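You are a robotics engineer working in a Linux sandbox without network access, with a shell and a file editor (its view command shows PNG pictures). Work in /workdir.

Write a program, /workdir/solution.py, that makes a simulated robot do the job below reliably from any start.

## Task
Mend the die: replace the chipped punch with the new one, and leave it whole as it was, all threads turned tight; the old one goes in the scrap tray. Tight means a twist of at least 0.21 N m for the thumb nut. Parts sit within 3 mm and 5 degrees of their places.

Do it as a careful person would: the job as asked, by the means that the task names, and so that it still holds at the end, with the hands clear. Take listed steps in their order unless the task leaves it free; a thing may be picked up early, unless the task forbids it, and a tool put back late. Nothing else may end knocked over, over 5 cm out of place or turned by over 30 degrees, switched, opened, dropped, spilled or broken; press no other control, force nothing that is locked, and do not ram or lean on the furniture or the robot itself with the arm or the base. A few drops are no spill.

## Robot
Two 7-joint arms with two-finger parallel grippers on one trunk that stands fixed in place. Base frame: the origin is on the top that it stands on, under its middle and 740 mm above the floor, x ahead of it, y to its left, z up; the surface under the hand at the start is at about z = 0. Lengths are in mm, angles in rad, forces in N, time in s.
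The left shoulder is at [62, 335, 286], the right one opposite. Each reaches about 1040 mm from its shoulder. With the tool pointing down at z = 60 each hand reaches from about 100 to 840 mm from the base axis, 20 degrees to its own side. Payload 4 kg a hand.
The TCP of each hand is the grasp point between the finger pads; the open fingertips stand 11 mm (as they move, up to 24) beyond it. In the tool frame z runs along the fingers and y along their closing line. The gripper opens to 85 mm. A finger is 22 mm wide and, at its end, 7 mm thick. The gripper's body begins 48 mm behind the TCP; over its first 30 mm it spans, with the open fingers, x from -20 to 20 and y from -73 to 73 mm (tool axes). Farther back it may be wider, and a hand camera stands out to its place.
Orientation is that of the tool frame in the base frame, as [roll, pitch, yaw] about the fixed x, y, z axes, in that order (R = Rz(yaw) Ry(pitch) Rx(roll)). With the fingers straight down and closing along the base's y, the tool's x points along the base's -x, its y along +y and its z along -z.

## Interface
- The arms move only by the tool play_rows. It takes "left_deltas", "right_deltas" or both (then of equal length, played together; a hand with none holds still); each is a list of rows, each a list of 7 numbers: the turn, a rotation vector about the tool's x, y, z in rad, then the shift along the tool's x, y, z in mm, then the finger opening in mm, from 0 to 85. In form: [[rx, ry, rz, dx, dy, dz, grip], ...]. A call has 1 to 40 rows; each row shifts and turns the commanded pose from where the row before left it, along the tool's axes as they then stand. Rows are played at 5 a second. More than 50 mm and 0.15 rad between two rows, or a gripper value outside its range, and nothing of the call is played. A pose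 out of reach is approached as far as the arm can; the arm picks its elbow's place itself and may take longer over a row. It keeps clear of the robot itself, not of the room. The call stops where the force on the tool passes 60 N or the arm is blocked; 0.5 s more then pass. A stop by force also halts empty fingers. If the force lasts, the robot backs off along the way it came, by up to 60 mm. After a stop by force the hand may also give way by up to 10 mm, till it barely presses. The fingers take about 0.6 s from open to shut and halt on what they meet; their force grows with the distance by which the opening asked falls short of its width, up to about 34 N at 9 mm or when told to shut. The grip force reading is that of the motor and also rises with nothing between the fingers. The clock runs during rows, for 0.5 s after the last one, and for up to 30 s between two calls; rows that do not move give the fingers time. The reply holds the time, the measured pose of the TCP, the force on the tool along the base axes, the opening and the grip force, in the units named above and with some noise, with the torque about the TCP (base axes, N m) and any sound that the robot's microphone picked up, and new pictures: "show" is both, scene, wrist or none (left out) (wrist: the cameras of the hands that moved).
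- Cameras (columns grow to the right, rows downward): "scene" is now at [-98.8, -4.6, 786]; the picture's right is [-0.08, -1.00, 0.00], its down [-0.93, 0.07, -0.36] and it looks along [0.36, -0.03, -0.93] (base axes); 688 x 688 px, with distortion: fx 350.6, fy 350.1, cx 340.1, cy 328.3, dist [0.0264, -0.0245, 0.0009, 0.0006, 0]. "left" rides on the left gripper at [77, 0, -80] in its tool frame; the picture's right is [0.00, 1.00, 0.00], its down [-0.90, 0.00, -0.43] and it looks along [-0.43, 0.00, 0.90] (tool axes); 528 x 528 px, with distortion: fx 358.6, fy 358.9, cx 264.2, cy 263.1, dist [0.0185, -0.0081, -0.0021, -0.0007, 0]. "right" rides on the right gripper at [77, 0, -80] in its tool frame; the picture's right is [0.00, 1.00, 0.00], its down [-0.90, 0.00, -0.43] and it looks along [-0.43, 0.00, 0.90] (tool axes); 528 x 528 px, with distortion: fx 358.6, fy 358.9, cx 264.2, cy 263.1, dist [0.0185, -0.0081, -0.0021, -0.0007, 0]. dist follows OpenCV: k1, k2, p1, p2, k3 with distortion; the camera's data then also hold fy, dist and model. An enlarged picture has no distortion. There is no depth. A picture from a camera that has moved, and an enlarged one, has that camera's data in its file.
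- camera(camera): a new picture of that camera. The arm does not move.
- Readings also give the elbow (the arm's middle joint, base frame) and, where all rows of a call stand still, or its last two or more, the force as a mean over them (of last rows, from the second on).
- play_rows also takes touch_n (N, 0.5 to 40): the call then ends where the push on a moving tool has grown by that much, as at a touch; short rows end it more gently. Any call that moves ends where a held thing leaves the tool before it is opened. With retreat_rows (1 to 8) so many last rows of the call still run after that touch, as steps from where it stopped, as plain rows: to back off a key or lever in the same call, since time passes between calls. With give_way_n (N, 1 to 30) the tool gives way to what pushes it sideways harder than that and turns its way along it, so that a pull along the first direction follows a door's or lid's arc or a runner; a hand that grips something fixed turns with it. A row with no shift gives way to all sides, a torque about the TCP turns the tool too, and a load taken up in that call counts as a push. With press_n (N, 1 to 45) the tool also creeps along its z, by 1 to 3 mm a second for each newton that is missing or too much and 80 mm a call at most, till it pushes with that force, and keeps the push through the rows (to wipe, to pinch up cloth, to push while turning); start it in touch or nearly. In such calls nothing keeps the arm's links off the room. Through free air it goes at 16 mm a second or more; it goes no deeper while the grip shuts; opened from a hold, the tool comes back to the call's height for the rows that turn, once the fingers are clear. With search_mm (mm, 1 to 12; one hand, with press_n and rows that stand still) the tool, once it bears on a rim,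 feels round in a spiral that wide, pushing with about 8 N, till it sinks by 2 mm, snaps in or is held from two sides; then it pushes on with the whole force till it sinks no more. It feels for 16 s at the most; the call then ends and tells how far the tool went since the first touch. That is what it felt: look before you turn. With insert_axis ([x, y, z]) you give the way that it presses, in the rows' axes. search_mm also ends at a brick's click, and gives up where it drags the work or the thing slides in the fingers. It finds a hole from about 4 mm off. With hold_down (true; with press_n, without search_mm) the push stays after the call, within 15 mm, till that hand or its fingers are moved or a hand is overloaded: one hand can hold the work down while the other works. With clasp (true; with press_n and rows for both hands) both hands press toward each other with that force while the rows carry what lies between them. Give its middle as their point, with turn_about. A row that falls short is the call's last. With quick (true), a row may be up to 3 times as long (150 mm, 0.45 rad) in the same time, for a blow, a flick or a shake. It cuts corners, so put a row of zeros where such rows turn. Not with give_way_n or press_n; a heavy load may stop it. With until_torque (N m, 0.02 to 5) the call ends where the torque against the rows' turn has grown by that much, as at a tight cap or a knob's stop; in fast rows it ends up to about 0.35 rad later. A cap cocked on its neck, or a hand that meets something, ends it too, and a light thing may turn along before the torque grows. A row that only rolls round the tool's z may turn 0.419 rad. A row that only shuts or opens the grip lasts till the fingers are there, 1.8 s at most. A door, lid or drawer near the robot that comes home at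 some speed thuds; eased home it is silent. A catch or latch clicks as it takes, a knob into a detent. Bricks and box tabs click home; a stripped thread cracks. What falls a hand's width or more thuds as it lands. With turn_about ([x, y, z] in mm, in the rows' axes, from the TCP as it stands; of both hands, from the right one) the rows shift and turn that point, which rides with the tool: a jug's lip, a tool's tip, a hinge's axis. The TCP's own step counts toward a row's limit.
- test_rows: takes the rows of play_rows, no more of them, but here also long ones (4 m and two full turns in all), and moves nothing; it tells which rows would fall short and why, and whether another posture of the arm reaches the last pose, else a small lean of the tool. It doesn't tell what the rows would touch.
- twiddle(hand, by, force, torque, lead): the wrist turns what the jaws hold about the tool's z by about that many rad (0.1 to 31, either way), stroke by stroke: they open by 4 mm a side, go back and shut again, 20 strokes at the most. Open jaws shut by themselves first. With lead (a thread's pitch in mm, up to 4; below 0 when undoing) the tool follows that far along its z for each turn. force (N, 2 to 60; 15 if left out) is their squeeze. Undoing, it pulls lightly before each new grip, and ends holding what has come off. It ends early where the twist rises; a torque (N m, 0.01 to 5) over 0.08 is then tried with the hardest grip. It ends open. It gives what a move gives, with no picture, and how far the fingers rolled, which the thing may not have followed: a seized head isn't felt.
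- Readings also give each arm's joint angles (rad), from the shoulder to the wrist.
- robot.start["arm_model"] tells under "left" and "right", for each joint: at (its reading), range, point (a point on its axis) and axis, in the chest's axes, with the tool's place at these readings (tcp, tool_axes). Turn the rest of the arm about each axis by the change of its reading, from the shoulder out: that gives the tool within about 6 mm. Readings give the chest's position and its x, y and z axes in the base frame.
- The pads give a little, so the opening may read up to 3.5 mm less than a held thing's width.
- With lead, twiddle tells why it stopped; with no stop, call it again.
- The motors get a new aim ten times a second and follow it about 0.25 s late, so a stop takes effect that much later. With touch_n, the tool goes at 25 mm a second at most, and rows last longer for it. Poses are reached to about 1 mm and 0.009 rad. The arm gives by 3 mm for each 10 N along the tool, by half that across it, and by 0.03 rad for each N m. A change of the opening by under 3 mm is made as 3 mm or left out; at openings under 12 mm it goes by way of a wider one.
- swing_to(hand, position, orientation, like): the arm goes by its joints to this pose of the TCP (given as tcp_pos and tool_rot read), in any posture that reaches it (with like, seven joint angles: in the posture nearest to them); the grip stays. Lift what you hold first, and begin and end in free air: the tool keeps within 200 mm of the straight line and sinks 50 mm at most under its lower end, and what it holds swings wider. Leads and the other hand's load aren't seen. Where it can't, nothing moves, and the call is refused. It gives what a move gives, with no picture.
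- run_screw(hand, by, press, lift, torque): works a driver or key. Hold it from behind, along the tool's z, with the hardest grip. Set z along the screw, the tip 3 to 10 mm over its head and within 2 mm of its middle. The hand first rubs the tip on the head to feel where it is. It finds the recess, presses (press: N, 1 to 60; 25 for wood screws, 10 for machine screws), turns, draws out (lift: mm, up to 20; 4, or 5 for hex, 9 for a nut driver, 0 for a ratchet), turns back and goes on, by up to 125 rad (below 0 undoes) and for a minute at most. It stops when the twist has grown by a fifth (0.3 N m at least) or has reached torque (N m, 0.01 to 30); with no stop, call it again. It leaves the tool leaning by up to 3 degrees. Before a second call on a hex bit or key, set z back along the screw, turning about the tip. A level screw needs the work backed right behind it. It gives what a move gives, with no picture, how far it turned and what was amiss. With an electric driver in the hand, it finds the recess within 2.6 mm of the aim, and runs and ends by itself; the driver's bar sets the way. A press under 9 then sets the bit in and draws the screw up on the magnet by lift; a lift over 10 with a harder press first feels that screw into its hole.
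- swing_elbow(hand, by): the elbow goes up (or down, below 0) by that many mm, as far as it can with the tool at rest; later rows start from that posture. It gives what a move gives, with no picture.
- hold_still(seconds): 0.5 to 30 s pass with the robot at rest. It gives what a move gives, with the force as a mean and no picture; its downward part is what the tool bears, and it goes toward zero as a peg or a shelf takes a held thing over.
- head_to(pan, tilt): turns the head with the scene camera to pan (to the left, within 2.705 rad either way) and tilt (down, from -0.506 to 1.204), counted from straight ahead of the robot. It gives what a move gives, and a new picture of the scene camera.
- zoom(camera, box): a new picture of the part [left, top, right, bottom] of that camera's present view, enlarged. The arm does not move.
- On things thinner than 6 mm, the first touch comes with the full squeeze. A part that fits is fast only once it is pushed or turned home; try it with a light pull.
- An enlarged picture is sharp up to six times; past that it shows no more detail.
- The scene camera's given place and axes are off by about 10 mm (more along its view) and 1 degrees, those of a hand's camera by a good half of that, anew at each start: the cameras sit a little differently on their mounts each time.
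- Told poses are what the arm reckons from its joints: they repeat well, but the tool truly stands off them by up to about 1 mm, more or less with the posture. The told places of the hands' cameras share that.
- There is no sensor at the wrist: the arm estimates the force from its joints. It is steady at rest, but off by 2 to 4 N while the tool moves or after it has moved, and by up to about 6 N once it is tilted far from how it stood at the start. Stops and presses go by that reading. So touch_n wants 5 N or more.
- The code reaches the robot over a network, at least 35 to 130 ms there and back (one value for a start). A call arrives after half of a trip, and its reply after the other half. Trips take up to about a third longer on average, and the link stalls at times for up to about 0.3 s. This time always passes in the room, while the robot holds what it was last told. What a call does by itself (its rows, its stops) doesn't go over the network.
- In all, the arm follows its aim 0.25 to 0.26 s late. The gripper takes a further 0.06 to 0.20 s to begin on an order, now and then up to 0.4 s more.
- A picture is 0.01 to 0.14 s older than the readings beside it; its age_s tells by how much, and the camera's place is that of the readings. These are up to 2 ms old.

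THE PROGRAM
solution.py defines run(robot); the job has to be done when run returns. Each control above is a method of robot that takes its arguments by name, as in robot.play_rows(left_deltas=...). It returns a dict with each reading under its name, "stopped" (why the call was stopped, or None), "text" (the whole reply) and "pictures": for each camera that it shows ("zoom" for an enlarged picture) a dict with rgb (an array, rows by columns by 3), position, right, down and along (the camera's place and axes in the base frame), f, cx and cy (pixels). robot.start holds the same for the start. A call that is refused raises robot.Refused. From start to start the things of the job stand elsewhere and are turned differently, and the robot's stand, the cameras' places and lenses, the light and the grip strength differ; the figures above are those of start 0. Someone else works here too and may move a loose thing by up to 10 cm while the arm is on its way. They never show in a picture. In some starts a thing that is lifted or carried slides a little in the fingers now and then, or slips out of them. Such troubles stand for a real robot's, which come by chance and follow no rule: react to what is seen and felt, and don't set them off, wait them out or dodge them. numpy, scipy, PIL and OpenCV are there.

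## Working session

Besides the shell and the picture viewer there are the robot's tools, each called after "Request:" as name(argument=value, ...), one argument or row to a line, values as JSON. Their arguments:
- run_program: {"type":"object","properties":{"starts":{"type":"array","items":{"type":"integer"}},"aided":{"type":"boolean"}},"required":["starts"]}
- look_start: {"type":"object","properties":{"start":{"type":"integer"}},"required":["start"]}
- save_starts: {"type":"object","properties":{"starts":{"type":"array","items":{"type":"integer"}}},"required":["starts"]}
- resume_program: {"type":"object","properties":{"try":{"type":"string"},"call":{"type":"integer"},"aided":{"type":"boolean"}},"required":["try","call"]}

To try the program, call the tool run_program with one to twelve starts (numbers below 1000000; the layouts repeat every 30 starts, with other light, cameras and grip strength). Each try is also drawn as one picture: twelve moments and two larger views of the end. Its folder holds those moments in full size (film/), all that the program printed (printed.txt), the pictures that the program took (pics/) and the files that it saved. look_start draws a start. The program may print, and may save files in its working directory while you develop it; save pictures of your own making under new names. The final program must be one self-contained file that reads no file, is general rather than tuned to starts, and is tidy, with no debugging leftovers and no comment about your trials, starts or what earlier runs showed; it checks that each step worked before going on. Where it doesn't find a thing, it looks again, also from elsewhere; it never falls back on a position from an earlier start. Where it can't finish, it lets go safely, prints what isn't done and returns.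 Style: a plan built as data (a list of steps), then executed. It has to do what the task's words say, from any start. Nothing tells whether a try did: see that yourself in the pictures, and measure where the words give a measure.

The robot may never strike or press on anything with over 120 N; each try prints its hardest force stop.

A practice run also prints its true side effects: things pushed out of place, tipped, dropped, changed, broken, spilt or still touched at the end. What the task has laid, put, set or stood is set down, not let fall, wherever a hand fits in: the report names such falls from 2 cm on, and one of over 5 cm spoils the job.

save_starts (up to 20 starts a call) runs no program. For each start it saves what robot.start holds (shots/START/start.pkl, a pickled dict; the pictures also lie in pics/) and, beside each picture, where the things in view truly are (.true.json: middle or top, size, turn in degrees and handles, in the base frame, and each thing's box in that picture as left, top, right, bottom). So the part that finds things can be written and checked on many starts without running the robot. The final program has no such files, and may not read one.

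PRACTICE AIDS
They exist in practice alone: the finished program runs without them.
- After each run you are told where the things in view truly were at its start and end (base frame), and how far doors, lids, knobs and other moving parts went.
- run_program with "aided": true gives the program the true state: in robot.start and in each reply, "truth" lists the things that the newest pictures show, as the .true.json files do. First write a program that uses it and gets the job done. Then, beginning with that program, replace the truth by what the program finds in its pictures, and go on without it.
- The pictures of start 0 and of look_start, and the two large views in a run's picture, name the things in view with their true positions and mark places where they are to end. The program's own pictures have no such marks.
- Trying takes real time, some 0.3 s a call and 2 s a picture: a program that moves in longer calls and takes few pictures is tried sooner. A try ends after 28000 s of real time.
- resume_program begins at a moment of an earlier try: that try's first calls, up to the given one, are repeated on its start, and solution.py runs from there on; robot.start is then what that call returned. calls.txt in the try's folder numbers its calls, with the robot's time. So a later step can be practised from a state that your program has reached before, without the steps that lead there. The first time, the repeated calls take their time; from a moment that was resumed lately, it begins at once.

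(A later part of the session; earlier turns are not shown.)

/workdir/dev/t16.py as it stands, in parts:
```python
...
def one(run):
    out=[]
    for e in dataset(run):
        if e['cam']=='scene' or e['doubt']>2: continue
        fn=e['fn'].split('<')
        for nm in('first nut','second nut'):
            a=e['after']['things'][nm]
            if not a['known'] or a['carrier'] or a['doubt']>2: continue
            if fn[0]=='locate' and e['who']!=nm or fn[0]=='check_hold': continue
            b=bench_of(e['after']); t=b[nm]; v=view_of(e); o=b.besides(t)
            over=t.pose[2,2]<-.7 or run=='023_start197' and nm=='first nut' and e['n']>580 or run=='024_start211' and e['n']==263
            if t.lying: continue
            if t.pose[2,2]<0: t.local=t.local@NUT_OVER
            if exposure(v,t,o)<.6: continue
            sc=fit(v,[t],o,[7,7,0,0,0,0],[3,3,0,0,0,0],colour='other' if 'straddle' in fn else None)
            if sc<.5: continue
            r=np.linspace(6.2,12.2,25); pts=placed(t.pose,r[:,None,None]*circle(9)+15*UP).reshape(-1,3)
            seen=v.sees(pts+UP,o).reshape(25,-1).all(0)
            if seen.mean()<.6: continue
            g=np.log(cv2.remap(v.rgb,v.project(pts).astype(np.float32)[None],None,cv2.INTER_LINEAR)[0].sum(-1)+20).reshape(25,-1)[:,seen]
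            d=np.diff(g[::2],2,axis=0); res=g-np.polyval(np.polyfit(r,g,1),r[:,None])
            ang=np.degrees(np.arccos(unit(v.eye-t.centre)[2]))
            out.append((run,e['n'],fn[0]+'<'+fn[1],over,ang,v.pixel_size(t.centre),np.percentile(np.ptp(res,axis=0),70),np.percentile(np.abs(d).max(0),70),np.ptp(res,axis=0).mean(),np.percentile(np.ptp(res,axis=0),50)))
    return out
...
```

```bash
cd /workdir && sed -i "s/fn\[0\]+'<'+fn\[1\]/'<'.join(fn[:2])/" dev/t16.py && export OMP_NUM_THREADS=1 OPENBLAS_NUM_THREADS=1 && time python dev/t16.py $(ls data | grep -E '^0(1[6-9]|2[0-4])' | sed 's/.pkl//') 2>&1 | tail -40
```

```text
zoomed 6 upright [0.04 0.07 0.09 0.13] over [0.15 0.19 0.29 0.49]
zoomed 7 upright [0.04 0.07 0.09 0.13] over [0.14 0.17 0.25 0.46]
zoomed 8 upright [0.04 0.06 0.08 0.12] over [0.11 0.14 0.2  0.32]
zoomed 9 upright [0.03 0.06 0.07 0.09] over [0.03 0.03 0.06 0.1 ]
wide 6 upright [0.02 0.04 0.05 0.07] over [0.16 0.19 0.21 0.28]
wide 7 upright [0.01 0.01 0.02 0.02] over [0.08 0.08 0.09 0.09]
wide 8 upright [0.02 0.03 0.04 0.24] over [0.13 0.15 0.17 0.21]
wide 9 upright [0.02 0.03 0.03 0.05] over [0.09 0.13 0.16 0.18]
016_start39 534 locate<straddle False 18 0.15 | 0.13 0.07 0.12 0.09
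017_start57 528 locate<straddle False 19 0.15 | 0.12 0.09 0.10 0.08
016_start36 147 locate<put False 28 0.15 | 0.10 0.12 0.09 0.09
017_start40 289 locate<put False 29 0.14 | 0.10 0.10 0.09 0.09
018_start81 683 locate<straddle False 31 0.15 | 0.10 0.09 0.09 0.06
016_start36 717 locate<straddle False 32 0.15 | 0.10 0.13 0.09 0.09
024_start227 317 _views True 2 0.79 | 0.04 0.02 0.04 0.04
024_start227 313 _views True 2 0.78 | 0.07 0.02 0.05 0.05
024_start227 309 _views True 2 0.78 | 0.07 0.02 0.05 0.05
024_start211 263 locate<hover True 3 0.15 | 0.08 0.07 0.05 0.04
024_start227 312 _views True 2 0.15 | 0.10 0.13 0.09 0.06
024_start211 229 locate<put True 7 0.14 | 0.10 0.12 0.08 0.07
024_start227 316 _views True 2 0.15 | 0.11 0.10 0.08 0.08
024_start227 308 _views True 2 0.15 | 0.12 0.16 0.09 0.05
024_start210 459 _views True 18 0.15 | 0.15 0.14 0.11 0.06
024_start210 460 _views True 18 0.72 | 0.16 0.08 0.13 0.09
023_start197 585 sweep<searches True 14 0.74 | 0.17 0.09 0.13 0.12
024_start215 454 _views True 19 0.15 | 0.18 0.15 0.14 0.10
real	0m36.064s
user	1m9.600s
sys	0m0.726s
```

```bash
cd /workdir && sed -n 350,360p src/a_base.py; sed -n 1,40p src/b_vision.py; cat src/c_bench.py
```

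```text
            return np.array([(x, y, 9, 11) for x in np.linspace(-60, 60, 7) for y in (-13, 13)])
        if self.body.flanks:
            return np.array([(0, 0, z, 6) for z in (6, 17, 28, 38)])
        return np.column_stack([8 * circle(0)[::4] + 7.5 * UP, np.full(5, 7.5)])


def fingertip(gap):
    """How far the fingertips stand beyond the TCP at this opening."""
    return np.interp(gap, [0, 14, 30, 44, 60, 85], [24.3, 24.4, 23.8, 22.2, 19.3, 11])


# -------------------------------------------------------------------------------------- vision

ROOM = (-400, 800), (-800, 800)         # the ranges of x and y in which things are looked for
COLOURS = ('mat', 'other', 'gold', 'red', 'blue', 'dark', 'black', 'steel', 'white')
COARSE, FINE = (3, 2, 1.2, .8, .8), (1.2, .8, .8)       # how far edges are looked for, round by round


def colour_bits(rgb):
    """For each pixel, one bit for each of COLOURS that it may pass for."""
    hue, sat, val = cv2.split(cv2.cvtColor(rgb / 255, cv2.COLOR_RGB2HSV))
    green = (hue > 125) & (hue < 185) & (sat > .35) & (val > .08)
    bluish = (hue > 185) & (hue < 290)
    tests = dict(mat=green, other=~green,
                 gold=(hue > 25) & (hue < 65) & (sat > np.minimum(.34, 1.2 - val)) & (val > .15),
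                 red=((hue > 335) | (hue < 18)) & (sat > .45) & (val > .12),
                 blue=(hue > 190) & (hue < 235) & (sat > np.minimum(.68, 1.35 - val)) & (val > .12),
                 dark=(sat < .35) & (val < .62) | bluish & (sat > .2) | ~green & (val < .15),
                 steel=sat < .35, white=(sat < .34) & (val > .45))
    tests['black'] = tests['dark'] & ~tests['blue']
    return sum(tests[name].astype(np.uint16) << bit for bit, name in enumerate(COLOURS))


def camera_pose(picture):
    axes = np.column_stack([picture['right'], picture['down'], picture['along']])
    return pose(picture['position'], turn(turn_of(axes)))


class Camera:
    """One of the robot's cameras, with what is known of the error in its told place."""

    def __init__(self, name, picture, doubt, arm=None):
        self.name, self.doubt, self.arm = name, doubt, arm
        self.focus, self.middle = picture['f'], np.array([picture['cx'], picture['cy']])
        self.size = len(picture['rgb'])
        self.mount = inv(arm.pose) @ camera_pose(picture) if arm else camera_pose(picture)
        self.correction, self.calibrated = np.eye(4), False

    @property


# --------------------------------------------------------------------------------------- bench

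CELL = 5
FLOOR_PLAN = grid(*(np.arange(low, high, CELL) for low, high in ROOM), [0.]).reshape(
    (ROOM[0][1] - ROOM[0][0]) // CELL, -1, 3)
MATCH = .55         # the least agreement at which a thing counts as seen


class Bench:
    """What is known of the bench and of the things on it."""

    def __init__(self, columns):
        self.die, self.tray, self.rack = Thing('die', DIE), Thing('scrap tray', TRAY), Thing('rack', RACK)
        self.leaflet = Thing('leaflet', LEAFLET, postures=(LEAFLET_STANDING,))
        self.nuts = [Part(name, NUT, (x, 0, NUT_HOME + THREAD), 14, (UPRIGHT, NUT_ON_RIM, NUT_OVER), rod(30, 0, 15))
                     for name, x in (('first nut', -POST_X), ('second nut', POST_X))]
        self.plates = [Part('shank plate', SHANK_PLATE, (0, 0, 88), 33, handle=SHANK_PLATE[1]),
                       Part('backing plate', BACKING_PLATE, (0, 0, 70), 51)]
        self.old_punch, self.new_punch = (Part(name, solids, (0, 0, 40), 36, (UPRIGHT, PUNCH_LYING))
                                          for name, solids in (('chipped punch', OLD_PUNCH), ('new punch', NEW_PUNCH)))
        for part in self.nuts + self.plates + [self.old_punch]:
            part.carrier, part.local, part.found = self.die, raised(part.seat, -THREAD * (part in self.nuts)), True
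        self.things = [self.die, self.leaflet, self.tray, self.rack,
                       *self.nuts, *self.plates, self.old_punch, self.new_punch]
        self.fixtures = [Thing('mast', MAST, np.eye(4), doubt=3), Thing('pole', POLE, POLE_FOOT, doubt=5),
                         *(Thing('column', COLUMN, pose(foot), doubt=3) for foot in columns)]
        self.columns, self.top, self.walls = np.array(columns), None, []
        self.free = np.zeros(FLOOR_PLAN.shape[:2], bool)

    def __getitem__(self, name):
        return next(thing for thing in self.things if thing.name == name)

    def besides(self, *things):
        """Every known thing but these."""
        return [thing for thing in self.things + self.fixtures if thing.known and thing not in things]

    def group(self, thing):
        """A thing and the parts by which it is also recognised."""
        return [thing] + [part for part in self.nuts + self.plates if part.carrier is thing]

    def trace(self, view):
        """Find the outline of the mat on which the robot stands, and any wall along its long sides."""
        colours, green = view.rgb[view.lookup(FLOOR_PLAN)[0]] + 1, view.shows(FLOOR_PLAN, 'mat')
        near = green & (np.abs(norm(FLOOR_PLAN, axis=-1) - 100) < 25) & (FLOOR_PLAN[..., 0] > 0)
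        if not near.any():
            raise Mishap('the mat is not to be seen')
        usual = np.median(colours[near], axis=0)
        alike = green & (norm(unit(colours) - unit(usual), axis=-1) < .16) & (colours[..., 1] > .5 * usual[1])
        _, labels = cv2.connectedComponents(cv2.morphologyEx(alike.astype(np.uint8), cv2.MORPH_OPEN, np.ones((3, 3))))
        mat = np.isin(labels, labels[near]) & (labels > 0)
        middle, sides, angle = cv2.minAreaRect(FLOOR_PLAN[mat][:, :2].astype(np.float32))
        frame = pose((*middle, 0)) @ spun(np.radians(angle + 90 * (sides[0] < sides[1])))
        self.top, self.walls = Thing('mat', (Solid(max(sides), min(sides), -400, 400),), frame), []
        for angle in (-np.pi / 2, np.pi / 2):
            edge = frame @ spun(angle) @ pose((min(sides) / 2 + 25, 0, 0))
            points = placed(edge, grid([0], np.linspace(-.5, .5, 30) * max(sides), [20, 60, 120, 180, 240]))
            points = points[view.sees(points, self.fixtures)]
            faced = (edge[:3, 3] - view.eye) @ edge[:3, 0] > 60
            if faced and view.shows(points, 'steel').sum() > max(10, .4 * len(points)):
                self.walls.append(Thing('wall', (Solid(600, 3000, -500, 2000, x=300),), edge, doubt=15))
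        self.free[:] = False

    def note_free(self, view):
        """Enter in the floor plan where the view shows bare mat and where it shows something else."""
        cells = FLOOR_PLAN.reshape(-1, 3)
        seen = (view.sees(cells, self.besides()) & (self.top.distance(cells) < 0)).reshape(self.free.shape)
        well_seen = cv2.erode(seen.astype(np.uint8), np.ones((5, 5))) > 0
        self.free = self.free & ~well_seen | seen & view.shows(FLOOR_PLAN, 'mat')

    def seated(self, thing):
        """Whether it is a part that is thought to be in its place on the die."""
        if not (isinstance(thing, Part) and thing.upright and self.die.known):
            return False
        return (np.abs((thing.pose - self.die.pose @ thing.seat)[:3, 3]) < (4, 4, 12)).all()

    def match(self, thing, view, span, colour=None):
        """Fit a thing to the view near where it is thought to be, and tell how well it agrees."""
        group, twist = self.group(thing), 0 if thing.round else min(.3, span / thing.extent)
        spans, leeway = [span, span, 0, 0, 0, twist], [3, 3, 0, 0, 0, twist]
        if self.seated(thing):
            thing.pose, spans, leeway = self.die.pose @ thing.seat, np.zeros(6), [1.5, 1.5, .9, 0, 0, .02]
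            if thing in self.nuts:
                spans, leeway = [0, 0, 11, 0, 0, 0], [1, 1, 3, 0, 0, 0]
        elif thing in self.nuts and thing.carrier is None:
            return fit_either_way(view, thing, self.besides(thing), spans, leeway, colour)
        return fit(view, group, self.besides(*group), spans, leeway, colour=colour)

    def confirm(self, thing, view, colour=None):
        """Whether the view shows the thing about where it is thought to be; if so, update its pose."""
        before, tests = thing.local, [(colour, MATCH)]
        if not colour and max(view.doubt, thing.doubt) < 2:
            tests.append(('other', .8))         # in a glare or a shadow, its edges alone have to do
        for shade, least in tests:
            if self.match(thing, view, 6 + max(view.doubt, thing.doubt), shade) > least:
                thing.doubt = view.doubt
                return True
            thing.local = before
        return False

    def solitude(self, thing, view):
        """The share of bare mat in what the view shows of the bench close round a thing."""
        cells = FLOOR_PLAN[np.abs(thing.distance(FLOOR_PLAN) - 18) < 8]
        cells = cells[view.sees(cells, self.besides(thing) + [thing])]
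        return view.shows(cells, 'mat').mean() if len(cells) > 10 else 1

    @staticmethod
    def clashes(thing, others):
        """Whether the thing would have to cut into another to be there."""
        points = placed(thing.pose, thing.balls()[:, :3]) if isinstance(thing, Part) else thing.centre[None]
        return any(other.distance(points).min() < -4 for other in others)

    def candidates(self, thing, view):
        """The poses in which the view may show the thing, each as (score, pose)."""
        before, found = thing.pose, []
        group = self.group(thing)
        others = self.besides(*group)
        guesses = [guess for posture in thing.postures for guess in sightings(view, group, others, posture, self.top)]
        if isinstance(thing, Part) and self.die.known:
            guesses.append(self.die.pose @ thing.seat)
        for guess in guesses:
            thing.pose = guess
            score = self.match(thing, view, 6 + thing.breadth / 20)
            score *= min(1, .4 + exposure(view, thing, others)) * min(1, .3 + self.solitude(thing, view))
            flipped = thing.upright and abs(wrapped(heading(thing.pose) - heading(before))) > np.pi / 2
            if score > MATCH and (self.seated(thing) or not self.clashes(thing, others)):
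                found.append((score, thing.pose @ spun(np.pi * flipped)))
        thing.pose = before
        return found

    def enter(self, thing, where, doubt):
        """Note that the thing has been seen there, and what it rests on."""
        thing.carrier, thing.local, thing.doubt, thing.found = None, where, doubt, True
        in_tray = (np.abs(placed(inv(self.tray.pose), thing.centre[None])[0, :2]) < (60, 45)).all()
        if self.seated(thing):
            thing.hand_over(self.die)
        elif isinstance(thing, Part) and self.tray.known and in_tray:
            thing.hand_over(self.tray)

    def spot(self, thing, view):
        """Whether the view shows the thing anywhere; if so, update its pose."""
        found = self.candidates(thing, view)
        if found:
            self.enter(thing, max(found, key=lambda each: each[0])[1], view.doubt)
        return bool(found)

    def spot_leaflet(self, view):
        """Find the leaflet by its outline as a whole, since its print is full of finer edges."""
        leaflet, before, others = self.leaflet, self.leaflet.pose, self.besides(self.leaflet)
        for where in sightings(view, [leaflet], others, LEAFLET_STANDING, self.top, least=1.1):
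            leaflet.pose = where
            settle([view], [leaflet], others, pose(leaflet.centre), [8, 8, 0, 0, 0, .04], (14, 10, 7))
            if colouring(view, [leaflet], others, 'mat') < .1:
                return self.enter(leaflet, leaflet.pose, view.doubt)
        leaflet.pose = before

    def sight_die(self, view):
        """Where the middle of the die seems to be, going by its size for its distance."""
        die, group = self.die, self.group(self.die)
        if self.match(die, view, 30) < MATCH / 2 and not self.spot(die, view):
            die.lose()
            raise Mishap('the die is not where it was')
        standing, view.doubt = die.pose, 1
        sight = axes_along(placed(standing, DIE_MIDDLE)[0] - view.eye)
        fit(view, group, self.besides(*group), [4, 4, 21, 0, 0, 0], [3, 3, 5, .01, .01, .03], sight)
        seeming, die.pose = placed(die.pose, DIE_MIDDLE)[0], standing
        return seeming

    def reconcile(self, views):
        """Fit the die and the one error in the places of these views together; tell whether they then agree."""
        die, group = self.die, self.group(self.die)
        sighted, others = [self.sight_die(view) for view in views], self.besides(*group)
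        rows = np.vstack([np.column_stack([EAST, NORTH, -view.pose[:3, :3]]) for view in views])
        shifts = np.linalg.lstsq(rows, np.ravel(sighted - placed(die.pose, DIE_MIDDLE)), rcond=.1)[0]
        die.pose = pose((*shifts[:2], 0)) @ die.pose
        for view in views:
            view.pose = view.pose @ pose(shifts[2:])
        settle(views, group, others, pose(die.centre), [5, 5, 0, 0, 0, .05], (4, 3, 3, 2, 2, *FINE),
               camera_leeway=[5, 5, 5, .012, .012, .012])
        return min(agreement(view, group, others) for view in views) > 1.15 * MATCH

    def refresh(self, view):
        """Update whatever stands on the bench by itself and lies well within the view."""
        for thing in self.things:
            if thing.known and thing.carrier is None and thing is not self.leaflet:
                group = self.group(thing)
                others = self.besides(*group)
                if exposure(view, thing, others) > .6 and not self.confirm(thing, view):
                    if colouring(view, group, others, 'mat') > .2:
                        self.spot(thing, view)
        self.note_free(view)

    def room(self, part, poses):
        """For each pose, the width of the bare strip of mat that would be left round the part."""
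        spans = CELL * cv2.distanceTransform(cv2.medianBlur(self.free.astype(np.uint8), 3), cv2.DIST_L2, 5)
        ends = np.linspace(-1, 1, 5) * (part.body.length / 2 - 14) if part.body.width else np.zeros(1)
        points = placed(poses, np.outer(ends, EAST) + 10 * UP)
        cells = np.clip(np.rint((points - FLOOR_PLAN[0, 0])[..., :2] / CELL).astype(int), 0, np.array(spans.shape) - 1)
        others = [thing.distance(points) - thing.doubt for thing in self.besides(part)
                  if isinstance(thing.carrier, (Thing, type(None)))]
        return np.min([spans[cells[..., 0], cells[..., 1]], *others], axis=0).min(-1) - part.breadth / 2

    def spots(self, part, spacing=4, wanted=30):
        """Upright poses on bare mat where the part may be set down: first those near the die with the room wanted."""
        cells = FLOOR_PLAN[::spacing, ::spacing][self.free[::spacing, ::spacing]]
        poses = (pose(cells)[:, None] @ spun(HEADINGS[::2] + heading(self.top.pose))).reshape(-1, 4, 4)
        room, places = self.room(part, poses), poses[:, :3, 3]
        cost = norm(places - self.die.centre, axis=-1) + 8 * np.maximum(wanted - room, 0)
        cost += 2 * np.maximum(250 - norm(places[:, None] - self.columns, axis=-1).min(-1), 0)
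        if self.new_punch.carrier is None and part is not self.new_punch:
            cost += 4 * np.maximum(90 + part.body.length / 2 - norm(places - self.new_punch.centre, axis=-1), 0)
        return ranked(poses, np.where(room > 12, cost, np.inf))[:3600]
```

```bash
cd /workdir && cat dev/t17.py dev/ed.py dev/vlib.py dev/flip_tail.py
```

```text
"""finding a lying / flipped nut from scratch"""
exec(open('/workdir/dev/vlib.py').read())
import multiprocessing as mp
def one(run):
    out=[]
    for e in dataset(run):
        a=e['after']['things']['first nut']; fn=e['fn'].split('<')
        if not a['known'] or a['carrier'] or a['pose'][2,2]>.7 or e['cam']!='scene' and e['doubt']>2: continue
        b=bench_of(e['after']); t=b['first nut']; v=view_of(e); o=b.besides(t); P=t.pose; c=placed(P,np.array([[0,0,7.5]]))[0]
        ex=exposure(v,t,o)
        if not v.sees(c[None]+16*unit(v.eye-c),o)[0]: continue
        s0=b.match(t,v,7,'other' if 'straddle' in fn else None); d0=t.pose[:3,2]@P[:3,2]
        im=draw(v,[t],o); px=v.project(c[None])[0]; r=int(30/v.pixel_size(c)); im=cv2.resize(cv2.getRectSubPix(im,(2*r,2*r),tuple(map(float,px))),(190,190))
        t.pose=P; t.lose(); t0=time.time(); F=b.candidates(t,v); best=max(F,key=lambda f:f[0]) if F else None
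        res='none' if not best else '%.2f e%.0f d%.1f'%(best[0],norm(placed(best[1],np.array([[0,0,7.5]]))[0]-c),best[1][:3,2]@P[:3,2])
        for i,s in enumerate(('%s %d %s'%(run[-3:],e['n'],e['cam'][0]),'m%.2f d%.1f x%.1f'%(s0,d0,ex),res)): cv2.putText(im,s,(3,14+(0,16,168)[i]),0,.5,(255,255,255),1)
        bad=not best or best[1][:3,2]@P[:3,2]<.9 or s0<.7 or d0<.9
        out.append((bad,abs(P[2,2])<.7,im,time.time()-t0))
    return out
R=sum(mp.Pool(2).map(one,sys.argv[1:],1),[])
print('rim',sum(r[1] for r in R),'bad',sum(r[0] and r[1] for r in R),'over',sum(not r[1] for r in R),'bad',sum(r[0] and not r[1] for r in R),'time',max(r[3] for r in R))
sheet([r[2] for r in R if r[0]][:48],8)
def sub(f,a,b,n=1):
    s=open(f).read(); assert s.count(a)==n,(f,a,s.count(a)); open(f,'w').write(s.replace(a,b))
def cut(f,a,b,new):
    s=open(f).read(); assert s.count(a)==1,(a,s.count(a)); i=s.index(a); j=s.index(b,i); open(f,'w').write(s[:i]+new+s[j:])
Z,V,B,A,S,J=['/workdir/src/'+x+'.py' for x in('a_base','b_vision','c_bench','d_arm','e_shop','f_job')]
import os,sys,pickle,time,json,glob,linecache,numpy as np,cv2
src=''.join(open(f).read() for f in sorted(glob.glob('/workdir/src/[a-z]_*.py')))
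open('/tmp/cat_src.py','w').write(src)
exec(compile(src,'/tmp/cat_src.py','exec'))
np.set_printoptions(precision=2,suppress=True,linewidth=200)
def undist(p):
    if 'dist' not in p: return p
    K=np.array([[p['f'],0,p['cx']],[0,p['fy'],p['cy']],[0,0,1]]); K2=K.copy(); K2[1,1]=p['f']
    q={k:v for k,v in p.items() if k not in('dist','fy')}; q['rgb']=cv2.undistort(p['rgb'],K,np.array(p['dist']),None,K2); return q
def start_of(s): return pickle.load(open(f'/workdir/shots/{s%30}/start.pkl','rb'))
def truth_of(s):
    T={}
    for c in('scene','left','right'):
        for t in json.load(open(f'/workdir/shots/{s%30}/pics/000_{c}.true.json'))['things']: T.setdefault(t['name'],t)
    return T
def draw(v,things,others=(),k=1,mask=True):
    im=np.ascontiguousarray(cv2.resize(v.rgb,None,fx=k,fy=k,interpolation=cv2.INTER_CUBIC).clip(0,255).astype(np.uint8))
    if mask:
        c=cv2.resize(v.clear.astype(np.uint8),None,fx=k,fy=k,interpolation=cv2.INTER_NEAREST)
        im[cv2.morphologyEx(c,cv2.MORPH_GRADIENT,np.ones((2,2)))>0]=(0,255,255)
    things=list(things)
    if things:
      m=Marks.of(things,v.eye).seen_in(v,things+list(others))
      if len(m):
        miss,cl=m.offsets(v,1.5); sl=max(.6,v.pixel_size(m.points.mean(0)))
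        for p,e,c in zip(v.project(m.points),miss,cl):
            cv2.circle(im,tuple(np.int32(((p+.5)*k-.5)*16)),16,(255,0,255) if abs(e)<sl and c>.2 else (255,255,255),-1,cv2.LINE_AA,4)
    return im
def sheet(ims,cols,f='/workdir/m.png'):
    while len(ims)%cols: ims=ims+[0*ims[0]]
    cv2.imwrite(f,np.vstack([np.hstack(ims[i:i+cols]) for i in range(0,len(ims),cols)])[...,::-1])
def flat(x,y,yaw=0,z=0): return pose((x,y,z),turn(yaw*UP))
def show(T): return '%7.2f %7.2f %6.2f yaw %7.2f tilt %.2f'%(*T[:3,3],np.degrees(heading(T)-np.pi/2),np.degrees(np.arccos(min(1,T[2,2]))))
def dataset(name): return pickle.load(open(f'/workdir/data/{name}.pkl','rb'))
class _Cam: pass
def view_of(e,corr=None):
    c=_Cam(); c.told=camera_pose; c.doubt=e['doubt']; c.correction=e['corr'] if corr is None else corr
    return View({**e['pic'],'rgb':np.ascontiguousarray(cv2.imread('/workdir/'+e['pic']['file'])[...,::-1])},c,e['balls'])
def bench_of(S):
    b=Bench(S['columns'])
    for t in b.things:
        s=S['things'][t.name]; t.carrier=None; t.local=s['pose'].copy(); t.found=s['known']; t.doubt=s['doubt']
    for t in b.things:
        c=S['things'][t.name]['carrier']
        if c in('left','right'):
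            h=_Cam(); h.known=True; h.pose=np.eye(4); h.name=c; t.hand_over(h)
        elif c: t.hand_over(b[c]); t.found=True
    if S['top']: b.top=Thing('mat',(Solid(*S['top'][:2],-400,400),),S['top'][2])
    return b

# ---- DEV FLIP TEST
def _turn(job, nut, posture):
    job.find(nut)
    if nut.carrier in job.arms:
        job.set_aside(nut.carrier)
    if nut.posture is not posture:
        spots = job.bench.spots(nut, spacing=8, wanted=100) @ posture
        if not job.holds(nut, spots):
            job.make_room(nut)
            raise Mishap('made room')
        job.shift(nut, spots)
    print('now', nut.pose[:3, 3].round(1), nut.pose[:3, 2].round(2))
def _rim(job, nut): _turn(job, nut, NUT_ON_RIM)
def _over(job, nut):
    job.find(nut)
    if nut.upright: _turn(job, nut, NUT_ON_RIM)
    _turn(job, nut, NUT_OVER)
def _views(job, nut):
    job.find(nut); arm = job.arms[0]
    for k in range(5):
        try: job.travel(arm, ranked(*job.lookouts(arm, nut.centre + 15 * UP, wanted=k * .9)))
        except NoWay: continue
        job.view(arm.camera, nut.centre, nut.extent + 14); job.view(arm.camera)
    job.rest_both(); job.view(job.head, nut.centre, 260)
def _right(job, nut):
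    job.find(nut)
    if nut.carrier in job.arms: job.set_aside(nut.carrier)
    if not nut.upright: job.carry(nut, None)
    print('now', nut.pose[:3, 3].round(1), nut.pose[:3, 2].round(2))
PLAN = PLAN[:5] + [(f.__name__, f, 'first nut') for f in (_rim, _views, _over, _views, _right)] + PLAN[-1:]
```

```bash
cd /workdir && cat src/e_shop.py src/f_job.py
```

```text
# ------------------------------------------------------------------------------------- looking

SAFE = 145          # at this height a fingertip or a part's foot clears all but the leaflet


def hovers(ends, level):
    """The poses over these from which a hand comes down: safely high or, for want of room, a little behind."""
    return raised(ends, SAFE - level), raised(ends, min(SAFE - level, 60)) @ pose(-30 * UP)


class Shop:
    """The robot at its bench: how it gets about, looks, and finds things."""

    def __init__(self, robot):
        self.link = Link(robot)
        self.arms = [Arm(self.link, name) for name in ('right', 'left')]    # the one at work comes first
        self.head = None
        self.bench = Bench([arm.chain.points[0] * (1, 1, 0) for arm in self.arms])

    # Getting about

    def other(self, arm):
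        return self.arms[self.arms[0] is arm]

    def obstacles(self, arm, *ignored):
        """What is in the arm's way even when the other one rests."""
        loads = [each.load for each in self.arms]
        return self.bench.besides(*ignored, *loads) + self.bench.walls + [self.other(arm).upper_arm]

    def around(self, arm, *ignored):
        """What is in the arm's way just now."""
        return self.obstacles(arm, *ignored) + self.other(arm).shape()

    def travel(self, arm, goals):
        arm.travel(goals, self.around(arm), goals)

    def get_over(self, arm, ends, level):
        """Bring the hand over one of these poses, at which a part's foot is at this level; tell which."""
        above, behind = hovers(ends, level)
        try:
            return arm.travel(above, self.around(arm), ends)
        except NoWay:
            return arm.travel(behind, self.around(arm), ends)

    def rest(self, arm):
        """Take the arm up, and as far out to its own side as there is room."""
        if not arm.resting:
            outward, radii = grid(np.radians(np.arange(-70, 91, 10)), [260, 330]).T
            goals = arm.chain.aloft(outward * np.sign(arm.chain.shoulder[1]), radii[:, None])
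            costs = arm.rate(goals, arm.carried(), self.around(arm)) - 30 * outward - radii / 20
            self.travel(arm, ranked(goals, costs))
            arm.resting = True

    def rest_both(self):
        for arm in self.arms:
            self.rest(arm)

    def engage(self, arm):
        """Make this arm the one at work."""
        self.arms.sort(key=lambda each: each is not arm)
        self.rest(self.arms[1])
        if not arm.camera.calibrated:
            self.calibrate(arm)

    # Looking

    def view(self, camera, point=None, radius=None):
        """What the camera sees: everything, or a ball round a point."""
        box = [0, 0, camera.size, camera.size] if point is None else camera.box(point, radius)
        picture = self.link.call('zoom', camera=camera.name, box=box)['pictures']['zoom']
        return View(picture, camera, np.vstack([arm.balls() for arm in self.arms]))

    def lookouts(self, arm, point, offset=(-10, 0, 165), wanted=None, ignored=()):
        """Poses of the tool that have the point in sight and at this offset, with their costs."""
        headings, leans = grid(HEADINGS, np.radians([0, 20, -20, 40, -40])).T
        goals = pose(point, pointing(headings, leans)) @ pose(np.negative(offset))
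        costs = arm.rate(goals, arm.carried(), self.obstacles(arm)) + 80 * np.abs(leans)
        if wanted is not None:
            costs += 60 * np.abs(wrapped(headings - wanted))
        return goals, np.where(arm.blind(goals, point, self.obstacles(arm, *ignored)), np.inf, costs)

    def look_at(self, point, ignored=()):
        """Bring the camera of one hand over the point, and tell which arm it is."""
        options = [(arm, *self.lookouts(arm, point, ignored=ignored)) for arm in self.arms]
        options.sort(key=lambda option: option[2].min() + 100 * (option[0] is not self.arms[0]))
        for arm, goals, costs in options:
            if np.isfinite(costs).any():
                self.engage(arm)
                try:
                    self.travel(arm, ranked(goals, costs))
                    return arm
                except NoWay:
                    continue
        raise NoWay('neither hand can look there')

    def calibrate(self, arm):
        """Find how the hand's camera truly sits, from four views of the die."""
        bench, die, views = self.bench, self.bench.die, []
        outward = bearing(die.centre - arm.chain.shoulder) - np.pi / 2
        arm.open(85)
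        for swing, *offset in ((-2.3, -10, 40, 170), (-.8, -10, -50, 110), (.8, -10, 50, 170), (2.3, -10, -40, 110)):
            self.travel(arm, ranked(*self.lookouts(arm, die.centre + 80 * UP, offset, outward + swing, bench.things)))
            views.append(self.view(arm.camera))
        if not any(bench.reconcile(views) for _ in range(2)):
            raise Mishap(f'the views from the {arm.name} hand do not agree')
        arm.camera.adopt(views[0], doubt=1)
        for view in views:
            bench.refresh(view)
        die.doubt = 1

    def overlook(self, view):
        """Take from a view of the head's camera the bench and the large things on it."""
        bench = self.bench
        bench.trace(view)
        bench.spot_leaflet(view)
        for thing in (bench.die, bench.tray, bench.rack):
            if not thing.known or thing.doubt >= view.doubt:
                bench.spot(thing, view)
        bench.note_free(view)

    def survey(self):
        """Take the arms out of the picture and look over the whole bench."""
        self.rest_both()
        self.overlook(self.view(self.head))

    def look_round(self):
        """Get a first idea of the bench."""
        self.head = Camera('scene', self.link.call('head_to', pan=0, tilt=1.2)['pictures']['scene'], doubt=25)
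        self.overlook(self.view(self.head))
        self.survey()

    def take_stock(self):
        """Measure the die from nearby, and set the head's picture of the bench right by it."""
        die = self.bench.die
        self.find(die)
        self.engage(min(self.arms, key=lambda arm: abs(norm((die.centre - arm.chain.shoulder)[:2]) - 440)))
        self.rest_both()
        view, measured = self.view(self.head, die.centre, die.extent + 30), die.pose
        if self.bench.confirm(die, view):
            view.pose = pose((measured - die.pose)[:3, 3]) @ view.pose
            self.head.adopt(view, doubt=10)
            die.pose, die.doubt = measured, 1
        self.overlook(self.view(self.head))

    def locate(self, arm, thing, colour=None):
        """Measure a thing with the hand's camera.  One that has been moved calls for a new plan."""
        before, doubt = thing.pose, thing.doubt
        view = self.view(arm.camera, thing.centre, thing.extent + 12 + doubt)
        if not self.bench.confirm(thing, view, colour):
            if not self.bench.spot(thing, self.view(arm.camera)):
                thing.lose()
                raise Mishap(f'the {thing.name} is not where it was')
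        if norm((thing.pose - before)[:3, 3]) > 12 + doubt or norm((thing.pose - before)[:3, 2]) > .5:
            raise Mishap(f'the {thing.name} has moved')

    def inspect(self, thing):
        """Go and measure a thing, and what stands near it."""
        arm = self.look_at(thing.centre + 15 * UP, self.bench.group(thing))
        self.locate(arm, thing)
        self.bench.refresh(self.view(arm.camera))

    def searches(self, thing):
        """Sets of views in which to look for a thing: from the head, then from the hands all over the bench."""
        top, last = self.bench.top, thing.centre if thing.doubt else self.bench.die.centre
        if thing.doubt:
            yield from self.sweep([last])
        self.rest_both()
        yield [self.view(self.head, point, 260) for point in tiling(top, 300)]
        points = tiling(top, 200)
        distances = norm((points - last)[:, :2], axis=-1)
        yield from self.sweep(ranked(points, np.where(distances < 500, distances, np.inf)))

    def sweep(self, points):
        for point in points:
            try:
                arm = self.look_at(point * (1, 1, 0) + 40 * UP, self.bench.things)
            except NoWay:
                continue
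            view = self.view(arm.camera)
            self.bench.refresh(view)
            yield [view]

    def verify(self, thing):
        """Whether a close look shows the thing where it is thought to be, or leads to it; if not, forget it."""
        for _ in range(3):
            try:
                self.inspect(thing)
                return True
            except Mishap:
                if not thing.known:
                    break
        thing.lose()
        return False

    def find(self, thing):
        """Make sure that it is known where the thing is."""
        tried = []
        for views in self.searches(thing) if not thing.known else ():
            found = [(*each, view.doubt) for view in views for each in self.bench.candidates(thing, view)]
            for _, where, doubt in sorted(found, key=lambda each: -each[0]):
                if all(np.abs((where - other)[:3, 2:] * (30, 1)).max() > doubt + 5 for other in tried):
                    tried.append(where)
                    self.bench.enter(thing, where, doubt)
                    if self.verify(thing):
                        return
        if not thing.known:
            raise Mishap(f'the {thing.name} is nowhere to be seen')


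def tiling(top, spacing):
    """Points that are spread evenly over the bench, about this far apart."""
    sides = np.array([top.body.length, top.body.width])
    shares = [(np.arange(count) + .5) / count - .5 for count in np.ceil(sides / spacing)]
    return placed(top.pose, grid(*shares, [0]) * (*sides, 0))


# ------------------------------------------------------------------------------------ handling

LEANS = np.radians([0, 15, -15, 30, -30, 45, -45, 60, -60])
OFFERS = grid(np.arange(-2.8, 2.8, 1.1), np.arange(-2.2, 2.3, 1.1), [0, -.02, .02])     # shifts in x and y, and turns
OFFERS = ranked(OFFERS, norm((OFFERS + (.9, 0, 0)) * (1, 1.1, 70), axis=-1))    # with which a part is tried on the die
MIRRORING = 'other'     # the colour of a part close to the hand, which it mirrors
TIGHT = .35         # N m: the twist that a nut must be felt to hold, which is 0.21 and a margin for noise
LEAD = PITCH / (2 * np.pi)


class Job(Shop):
    """What the hands do."""

    def __init__(self, robot):
        super().__init__(robot)
        self.tries = Counter()      # how often each hand and lean has been tried in the present step

    def find(self, thing):
        """A search leads far and high, so it is made with empty hands."""
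        if not thing.known:
            self.recover(put_down=True)
        super().find(thing)

    # Choosing a hold

    def rate_holds(self, arm, part, tools, places):
        """The cost of each pose of the tool with the part in its place: there, over it, and for seeing it."""
        hand, obstacles = hand_on(part), self.obstacles(arm, part)
        screens = [thing for thing in obstacles if thing is not self.bench.die]
        tops = placed(places, (part.body.top + 3) * UP[None])[:, 0]
        costs = np.where(arm.blind(raised(tools, 40), tops, screens), np.inf, arm.rate(tools, hand, obstacles))
        able = np.isfinite(costs)
        if able.any():
            above, behind = (np.where(arm.blind(over, tops[able], screens), np.inf, arm.rate(over, hand, obstacles))
                             for over in hovers(tools[able], places[0, 2, 3]))
            costs[able] += np.minimum(above, behind + 40)
        return costs

    def placings(self, arm, part, hold, targets):
        """The targets at which the arm can let go of the part held thus, best first; the least cost; the drop."""
        rolled = targets @ spun(np.pi)      # a part that lies is the same with its other side up
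        slopes = [(each @ inv(hold))[:, 2, 2] for each in (targets, rolled)]
        targets = np.where((slopes[1] < slopes[0] - .1)[:, None, None], rolled, targets)[np.minimum(*slopes) < -.4]
        for drop, first in itertools.product((1, 6, 11), range(0, len(targets), 240)):
            some = targets[first:first + 240]
            costs = self.rate_holds(arm, part, raised(some @ inv(hold), drop), some) + np.arange(len(some)) / 8
            if np.isfinite(costs).any():
                return ranked(some, costs), costs.min() + first / 8 + 20 * drop, drop
        return targets[:0], np.inf, 0

    def holds(self, part, targets):
        """The ways (arm, lean, grasps) to take the part so that it can be brought to a target, best first."""
        options, best = [], np.inf
        for lean, arm in itertools.product(LEANS, self.arms):
            cost = 300 * abs(lean) + 40 * (arm is not self.arms[0]) + 50 * self.tries[arm.name, lean]
            if cost < best:
                grasps = part.grasps(lean)
                costs = self.rate_holds(arm, part, grasps, np.broadcast_to(part.pose, grasps.shape))
                for alike in [costs < np.inf] if part.round else np.diag(costs < np.inf):
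                    if alike.any():
                        costs[alike] += self.placings(arm, part, part.held_by(grasps[alike][0]), targets)[1]
                if np.isfinite(costs).any():
                    options.append((cost + costs.min(), arm, lean, ranked(grasps, costs)))
                    best = min(best, options[-1][0])
        return [option[1:] for option in sorted(options, key=lambda option: option[0])]

    def stopover(self, part, targets):
        """Poses on the bench to which one hold brings the part and from which another takes it on, if there are any."""
        start = part.pose
        spots = self.bench.spots(part, spacing=10) if self.holds(part, part.turnings(start)) else []
        postures = sorted(part.postures, key=lambda posture: abs(posture[2, 2] - start[2, 2]))
        for spot, posture in itertools.product(spots[7 * self.tries.total()::5][:120], postures):
            part.pose = spot @ posture
            onward = self.holds(part, targets[::1 + len(targets) // 240])
            part.pose = start
            if onward and self.holds(part, part.turnings(spot @ posture)):
                return part.turnings(spot @ posture)
        return []

    # Taking up

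    def hover(self, arm, part, grasps):
        """Bring the open hand over the part, and measure it from there."""
        self.engage(arm)
        arm.open(part.opening)
        self.get_over(arm, grasps, part.pose[2, 3])
        if part.carrier is self.bench.die:
            self.locate(arm, part.carrier)
        self.locate(arm, part)

    def straddle(self, arm, part, lean=0.):
        """From over the part, lower the open fingers to either side of it."""
        lift = part.handle_height + 14
        arm.approach(raised(part.grasp_like(arm.pose, lean), lift))
        self.locate(arm, part, MIRRORING)
        grasp = part.grasp_like(arm.pose, lean)
        arm.align(raised(grasp, lift))
< truncated lines 316-330 >
...eturn False
        self.check_grip(arm)
        return True

    def take(self, part, targets):
        """Take the part up with a hold that suits one of the targets."""
        for arm, lean, grasps in self.holds(part, targets):
            self.tries[arm.name, lean] += 1
            try:
                self.hover(arm, part, grasps)
            except NoWay:
                continue
            self.straddle(arm, part, lean)
            arm.shut(part)
            if not self.draw(arm, part, 20):
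                raise Mishap(f'the {part.name} is stuck')
            return
        raise NoWay(f'neither hand gets at the {part.name}')

    # Putting down

    @staticmethod
    def check_grip(arm):
        if not arm.grips(arm.load):
            raise Mishap(f'the {arm.load.name} has slipped out of the fingers')

    def check_hold(self, arm):
        """Measure how the part lies in the fingers, where it may have slid."""
        self.check_grip(arm)
        part, before = arm.load, arm.load.local
        view = self.view(arm.camera, part.centre, part.extent + 10)
        spans, leeway = [6, 0, 8, 0, .2, 0], [2, 1.5, 1.5, .01, .04, .01]
        if fit(view, [part], self.bench.besides(part), spans, leeway, arm.pose[:3, :3], MIRRORING) < .7 * MATCH:
            part.local = before

    def look_below(self, arm, carrier, target):
        """Check the place where the held part is to go; a plate is held aside for that."""
        part, over = arm.load, arm.pose
        if part.body.width:
            point = (carrier.pose @ target if carrier else target)[:3, 3]
            goals, costs = [], []
            for side in (-100, 100, -70, 70):
                offset = 0, side, over[2, 3] - point[2]
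                lookouts, cost = self.lookouts(arm, point, offset, heading(over), self.bench.things)
                goals.append(lookouts)
                costs.append(cost - abs(side))
            self.travel(arm, ranked(np.concatenate(goals), np.concatenate(costs)))
        if carrier:
            self.locate(arm, carrier)
        else:
            self.bench.refresh(self.view(arm.camera))
            if self.bench.room(part, target[None])[0] < 6:
                raise Mishap(f'there is no room for the {part.name} after all')
        if part.body.width:
            self.travel(arm, over[None])

    def lower(self, arm, carrier, target, drop):
        """Lower the held part until it rests at the target, which is given in the carrier's frame."""
        part, fitting = arm.load, carrier is self.bench.die
        entry = part.entry if fitting else 12 + drop
        drop = 9 if fitting and part.body.flanks else drop      # a punch that far in slides home by itself
        offers = OFFERS[(OFFERS[:, 2] == 0) | (not part.round)][:16] if fitting else np.zeros((2, 3))

        def goal(x=0, y=0, twist=0):
            shift = pose(pointing(heading(arm.pose)) @ (x, y, 0))
            return shift @ (carrier.pose @ target if carrier else target) @ spun(twist) @ inv(part.local)

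        self.check_hold(arm)
        arm.approach(raised(goal(), entry))
        for offer in offers:
            self.check_hold(arm)
            arm.align(raised(goal(*offer), entry))
            touched = arm.feel(goal()[2, 3] - 14 - arm.pose[2, 3], 6)
            if fitting and part.body.width and arm.pose[2, 3] > goal()[2, 3] + 2 and part.pose[2, 3] < SHOULDER - 3:
                touched = arm.feel(goal()[2, 3] - 8 - arm.pose[2, 3], 10)       # the plate only rubs on the posts
            self.check_grip(arm)
            if touched and arm.pose[2, 3] < goal()[2, 3] + drop + 2:
                return
            arm.move(raised(arm.pose, goal()[2, 3] + entry - arm.pose[2, 3]), pace=6)
        raise Mishap(f'the {part.name} does not go down')

    def put(self, arm, carrier, targets):
        """Put the held part down at one of the targets, and see that it is there."""
        part = arm.load
        self.check_hold(arm)
        targets, _, drop = self.placings(arm, part, part.local, targets)
        if not len(targets):
            raise NoWay(f'the {part.name} cannot be put there as it is held')
        target = targets[self.get_over(arm, raised(targets @ inv(part.local), drop), targets[0, 2, 3])]
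        target = inv(carrier.pose) @ target if carrier else target
        self.look_below(arm, carrier, target)
        self.lower(arm, carrier, target, drop)
        arm.open(part.opening)
        arm.load, part.carrier, part.local, part.doubt = None, carrier, target, 1
        arm.move(raised(arm.pose, 45), pace=10)
        try:
            self.locate(arm, part)
        except Mishap:
            if carrier is not self.bench.tray:
                raise
            self.locate(arm, carrier)       # it has rolled over between the tray's walls, red on red
            self.bench.enter(part, carrier.pose @ PUNCH_LYING, doubt=1)

    def shift(self, part, spots):
        """Move a part to one of these poses on the bench."""
        self.take(part, spots)
        self.put(part.carrier, None, spots)

    def make_room(self, part):
        """Move the part to an open place or, if it is hemmed in, the nearest part that can be moved."""
        loose = [thing for thing in self.bench.besides() if isinstance(thing, Part) and thing.carrier is None]
        distances = {thing: thing.distance(part.centre[None])[0] for thing in loose}
        for thing in sorted((thing for thing in loose if distances[thing] < 90), key=distances.get):
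            spots = self.bench.spots(thing, spacing=8, wanted=100) @ thing.posture
            if self.holds(thing, spots):
                self.inspect(thing)
                return self.shift(thing, spots)
        raise NoWay(f'no hold brings the {part.name} there')

    def carry(self, part, carrier):
        """Take the part up, changing the hold by way of the bench if need be, and put it on the carrier."""
        if not self.holds(part, self.targets(part, carrier)):
            spots = self.stopover(part, self.targets(part, carrier))
            if not len(spots):
                self.make_room(part)
                raise Mishap(f'room had to be made for the {part.name}')
            self.shift(part, spots)
        self.take(part, self.targets(part, carrier))
        self.put(part.carrier, carrier, self.targets(part, carrier))

    def bring(self, part, carrier):
        """See to it that the part is on the die, in the tray or, with no carrier, on the bench."""
        bench = self.bench
        for thing in (bench.die, carrier or bench.die, part):
            self.find(thing)
        if part.carrier in self.arms:
            self.put(part.carrier, carrier, self.targets(part, carrier))
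        elif part.carrier is not carrier:
            if part.doubt > 2:
                self.inspect(part)
            if part in bench.nuts and not part.upright:
                self.carry(part, None)
            self.carry(part, carrier)

    def targets(self, part, carrier):
        """The poses in which the part may be put on this carrier."""
        if carrier is None:
            return self.bench.spots(part)
        if carrier is self.bench.die:
            return part.turnings(carrier.pose @ part.seat)
        floors = carrier.pose @ pose(grid([0, -20, 20], [0], [TRAY_FLOOR]))
        return np.concatenate([*map(part.turnings, floors), floors[0] @ spun(HEADINGS) @ PUNCH_LYING])

    # Turning nuts

    def reach_nut(self, nut):
        """Set the fingers of the hand that has most room to turn on either side of the nut."""
        options = []
        for arm in self.arms:
            grasps = nut.grasps(0.)
            costs = arm.rate(grasps, hand_rising(nut), self.obstacles(arm, nut))
            free = np.isfinite(costs)
            room = sum(np.cumprod([np.roll(free, way * step) for step in range(12)], axis=0).sum(0) for way in (1, -1))
            if free.any():
                merit = room.max() - 3 * (arm is not self.arms[0]) - 6 * self.tries[arm.name, 0]
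                options.append((merit, arm, ranked(grasps, costs - 20 * room)))
        for _, arm, grasps in sorted(options, key=lambda option: -option[0]):
            self.tries[arm.name, 0] += 1
            try:
                self.hover(arm, nut, grasps)
            except NoWay:
                continue
            self.straddle(arm, nut)
            return arm
        raise NoWay(f'neither hand gets at the {nut.name}')

    def strokes(self, nut, way):
        """Set the open hand at the nut for stroke after stroke.  Yields the arm, the nut's height and the stroke."""
        arm = self.reach_nut(nut)
        back, forth = (arm.free_roll(each, hand_rising(nut), self.around(arm, nut)) for each in (-way, way))
        back, stroke = min(back, 6), min(back + forth, 6)
        if stroke < 2.4 * TRIAL:
            raise Mishap(f'there is no room to turn the {nut.name}')
        start = heading(arm.pose) + way * back
        for _ in range(int(2 * THREAD / LEAD / stroke)):
            if arm.roll(-way * back):
                raise Mishap(f'the {arm.name} hand met something')
            self.locate(arm, nut, MIRRORING)
            arm.align(nut.grasp_like(arm.pose))
            yield arm, nut.local[2, 3] - NUT_HOME, stroke
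            back = wrapped(way * (start - heading(arm.pose)) - 3) + 3

    def unscrew(self, nut):
        """Turn the nut up its stud until a light pull takes it off."""
        for arm, height, stroke in self.strokes(nut, -1):
            rise = min(stroke * LEAD, max(THREAD - height, 0))
            arm.shut(nut)
            arm.roll(-stroke, rise)
            nut.pose = raised(nut.pose, rise)
            if height + rise > THREAD - 2.5 and self.draw(arm, nut, 8):
                return
            arm.open(nut.opening)
        raise Mishap(f'the {nut.name} does not come off')

    def screw_down(self, nut):
        """Turn the nut down its stud until it sits on the plate and has held a twist in two strokes."""
        held = []
        for arm, height, stroke in self.strokes(nut, 1):
            nearly_home = height - stroke * LEAD < 3
            angle = min(stroke - 2 * TRIAL * nearly_home, 2 * TRIAL if held else np.inf)
            sink = min(angle * LEAD, max(height, 0))
            arm.shut(nut)
            arm.roll(angle, -sink, pace=.1 if nearly_home else .2, until_torque=1.8 * TIGHT)
            nut.pose = raised(nut.pose, -sink)
            peak = max(arm.reading('ft_torque')[2], *arm.torques()) if nearly_home else 0
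            arm.open(nut.opening)
            twist = peak - np.mean(arm.torques()) if nearly_home else 0
            if twist > TIGHT:
                held.append(twist)
            if len(held) >= 2 and height < 3.5:
                arm.move(raised(arm.pose, 45), pace=10)
                self.locate(arm, nut)
                print(f'the {nut.name} holds a twist of {held[-1]:.2f} N m')
                return
        raise Mishap(f'the {nut.name} does not come tight')

    # Steps

    def take_off(self, part):
        self.find(self.bench.die)
        self.find(part)
        if part in self.bench.nuts and part.carrier is self.bench.die:
            self.unscrew(part)
        self.bring(part, None)

    def scrap(self, part):
        self.bring(part, self.bench.tray)

    def put_on(self, part):
        self.bring(part, self.bench.die)
        if part in self.bench.nuts:
            self.screw_down(part)

    def set_aside(self, arm):
        """Put what the hand holds on the bench, upright if that can be done."""
        part = arm.load
        for posture in part.postures:
            try:
                return self.put(arm, None, self.bench.spots(part) @ posture)
            except NoWay:
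                continue
        raise NoWay(f'there is no place for the {part.name}')

    def recover(self, put_down):
        """After a mishap, free the hands and raise them; what is still held may be put on the bench."""
        for arm in self.arms:
            if arm.load and not arm.grips(arm.load):
                arm.load.lose()
                arm.load = None
            if not arm.load and arm.grip != arm.opening:
                arm.open(arm.opening)
            if arm.pose[2, 3] < SAFE + 25:
                with contextlib.suppress(NoWay):
                    arm.feel(SAFE + 30 - arm.pose[2, 3], 20, pace=5)
            if arm.load and put_down:
                self.set_aside(arm)

    def start_afresh(self, things):
        """Empty the hands, look at the bench anew and doubt what is known of these things."""
        self.recover(put_down=True)
        for thing in things:
            if thing.carrier is None:
                thing.lose()
        if self.head:
            self.survey()

    def perform(self, action, things):
        """Do one step, trying again after each mishap.  Tells whether it is done."""
        self.tries.clear()
        last = None
        for attempt in range(12):
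            try:
                if attempt % 4 == 3:
                    self.start_afresh(things)
                elif attempt:
                    self.recover(put_down=isinstance(last, NoWay) and attempt % 2 == 0)
                action(self, *things)
                return True
            except Mishap as mishap:
                print(f'  {mishap}')
                last = mishap
        return False

    def give_up(self):
        """Put down what is held and take the hands away, as far as that can be done."""
        for put_down in (True, True, False):
            try:
                self.recover(put_down)
                self.rest_both()
                return
            except Mishap as mishap:
                print(f'  {mishap}')


# ---------------------------------------------------------------------------------------- plan

PLAN = [
    ('look round', Job.look_round),
    ('take stock of the bench', Job.take_stock),
    ('find the scrap tray', Job.find, 'scrap tray'),
    ('find the new punch', Job.find, 'new punch'),
    ('unscrew the first nut', Job.take_off, 'first nut'),
    ('unscrew the second nut', Job.take_off, 'second nut'),
    ('lift off the shank plate', Job.take_off, 'shank plate'),
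    ('lift off the backing plate', Job.take_off, 'backing plate'),
    ('put the chipped punch in the scrap tray', Job.scrap, 'chipped punch'),
    ('put in the new punch', Job.put_on, 'new punch'),
    ('put back the backing plate', Job.put_on, 'backing plate'),
    ('put back the shank plate', Job.put_on, 'shank plate'),
    ('screw the first nut on tight', Job.put_on, 'first nut'),
    ('screw the second nut on tight', Job.put_on, 'second nut'),
    ('take the hands away', Job.rest_both),
]


def run(robot):
    job = Job(robot)
    for number, (text, action, *names) in enumerate(PLAN):
        print(text)
        if not job.perform(action, [job.bench[name] for name in names]):
            job.give_up()
            print('Not done: ' + '; '.join(step[0] for step in PLAN[number:]) + '.')
            return
    print('The die is mended.')
```

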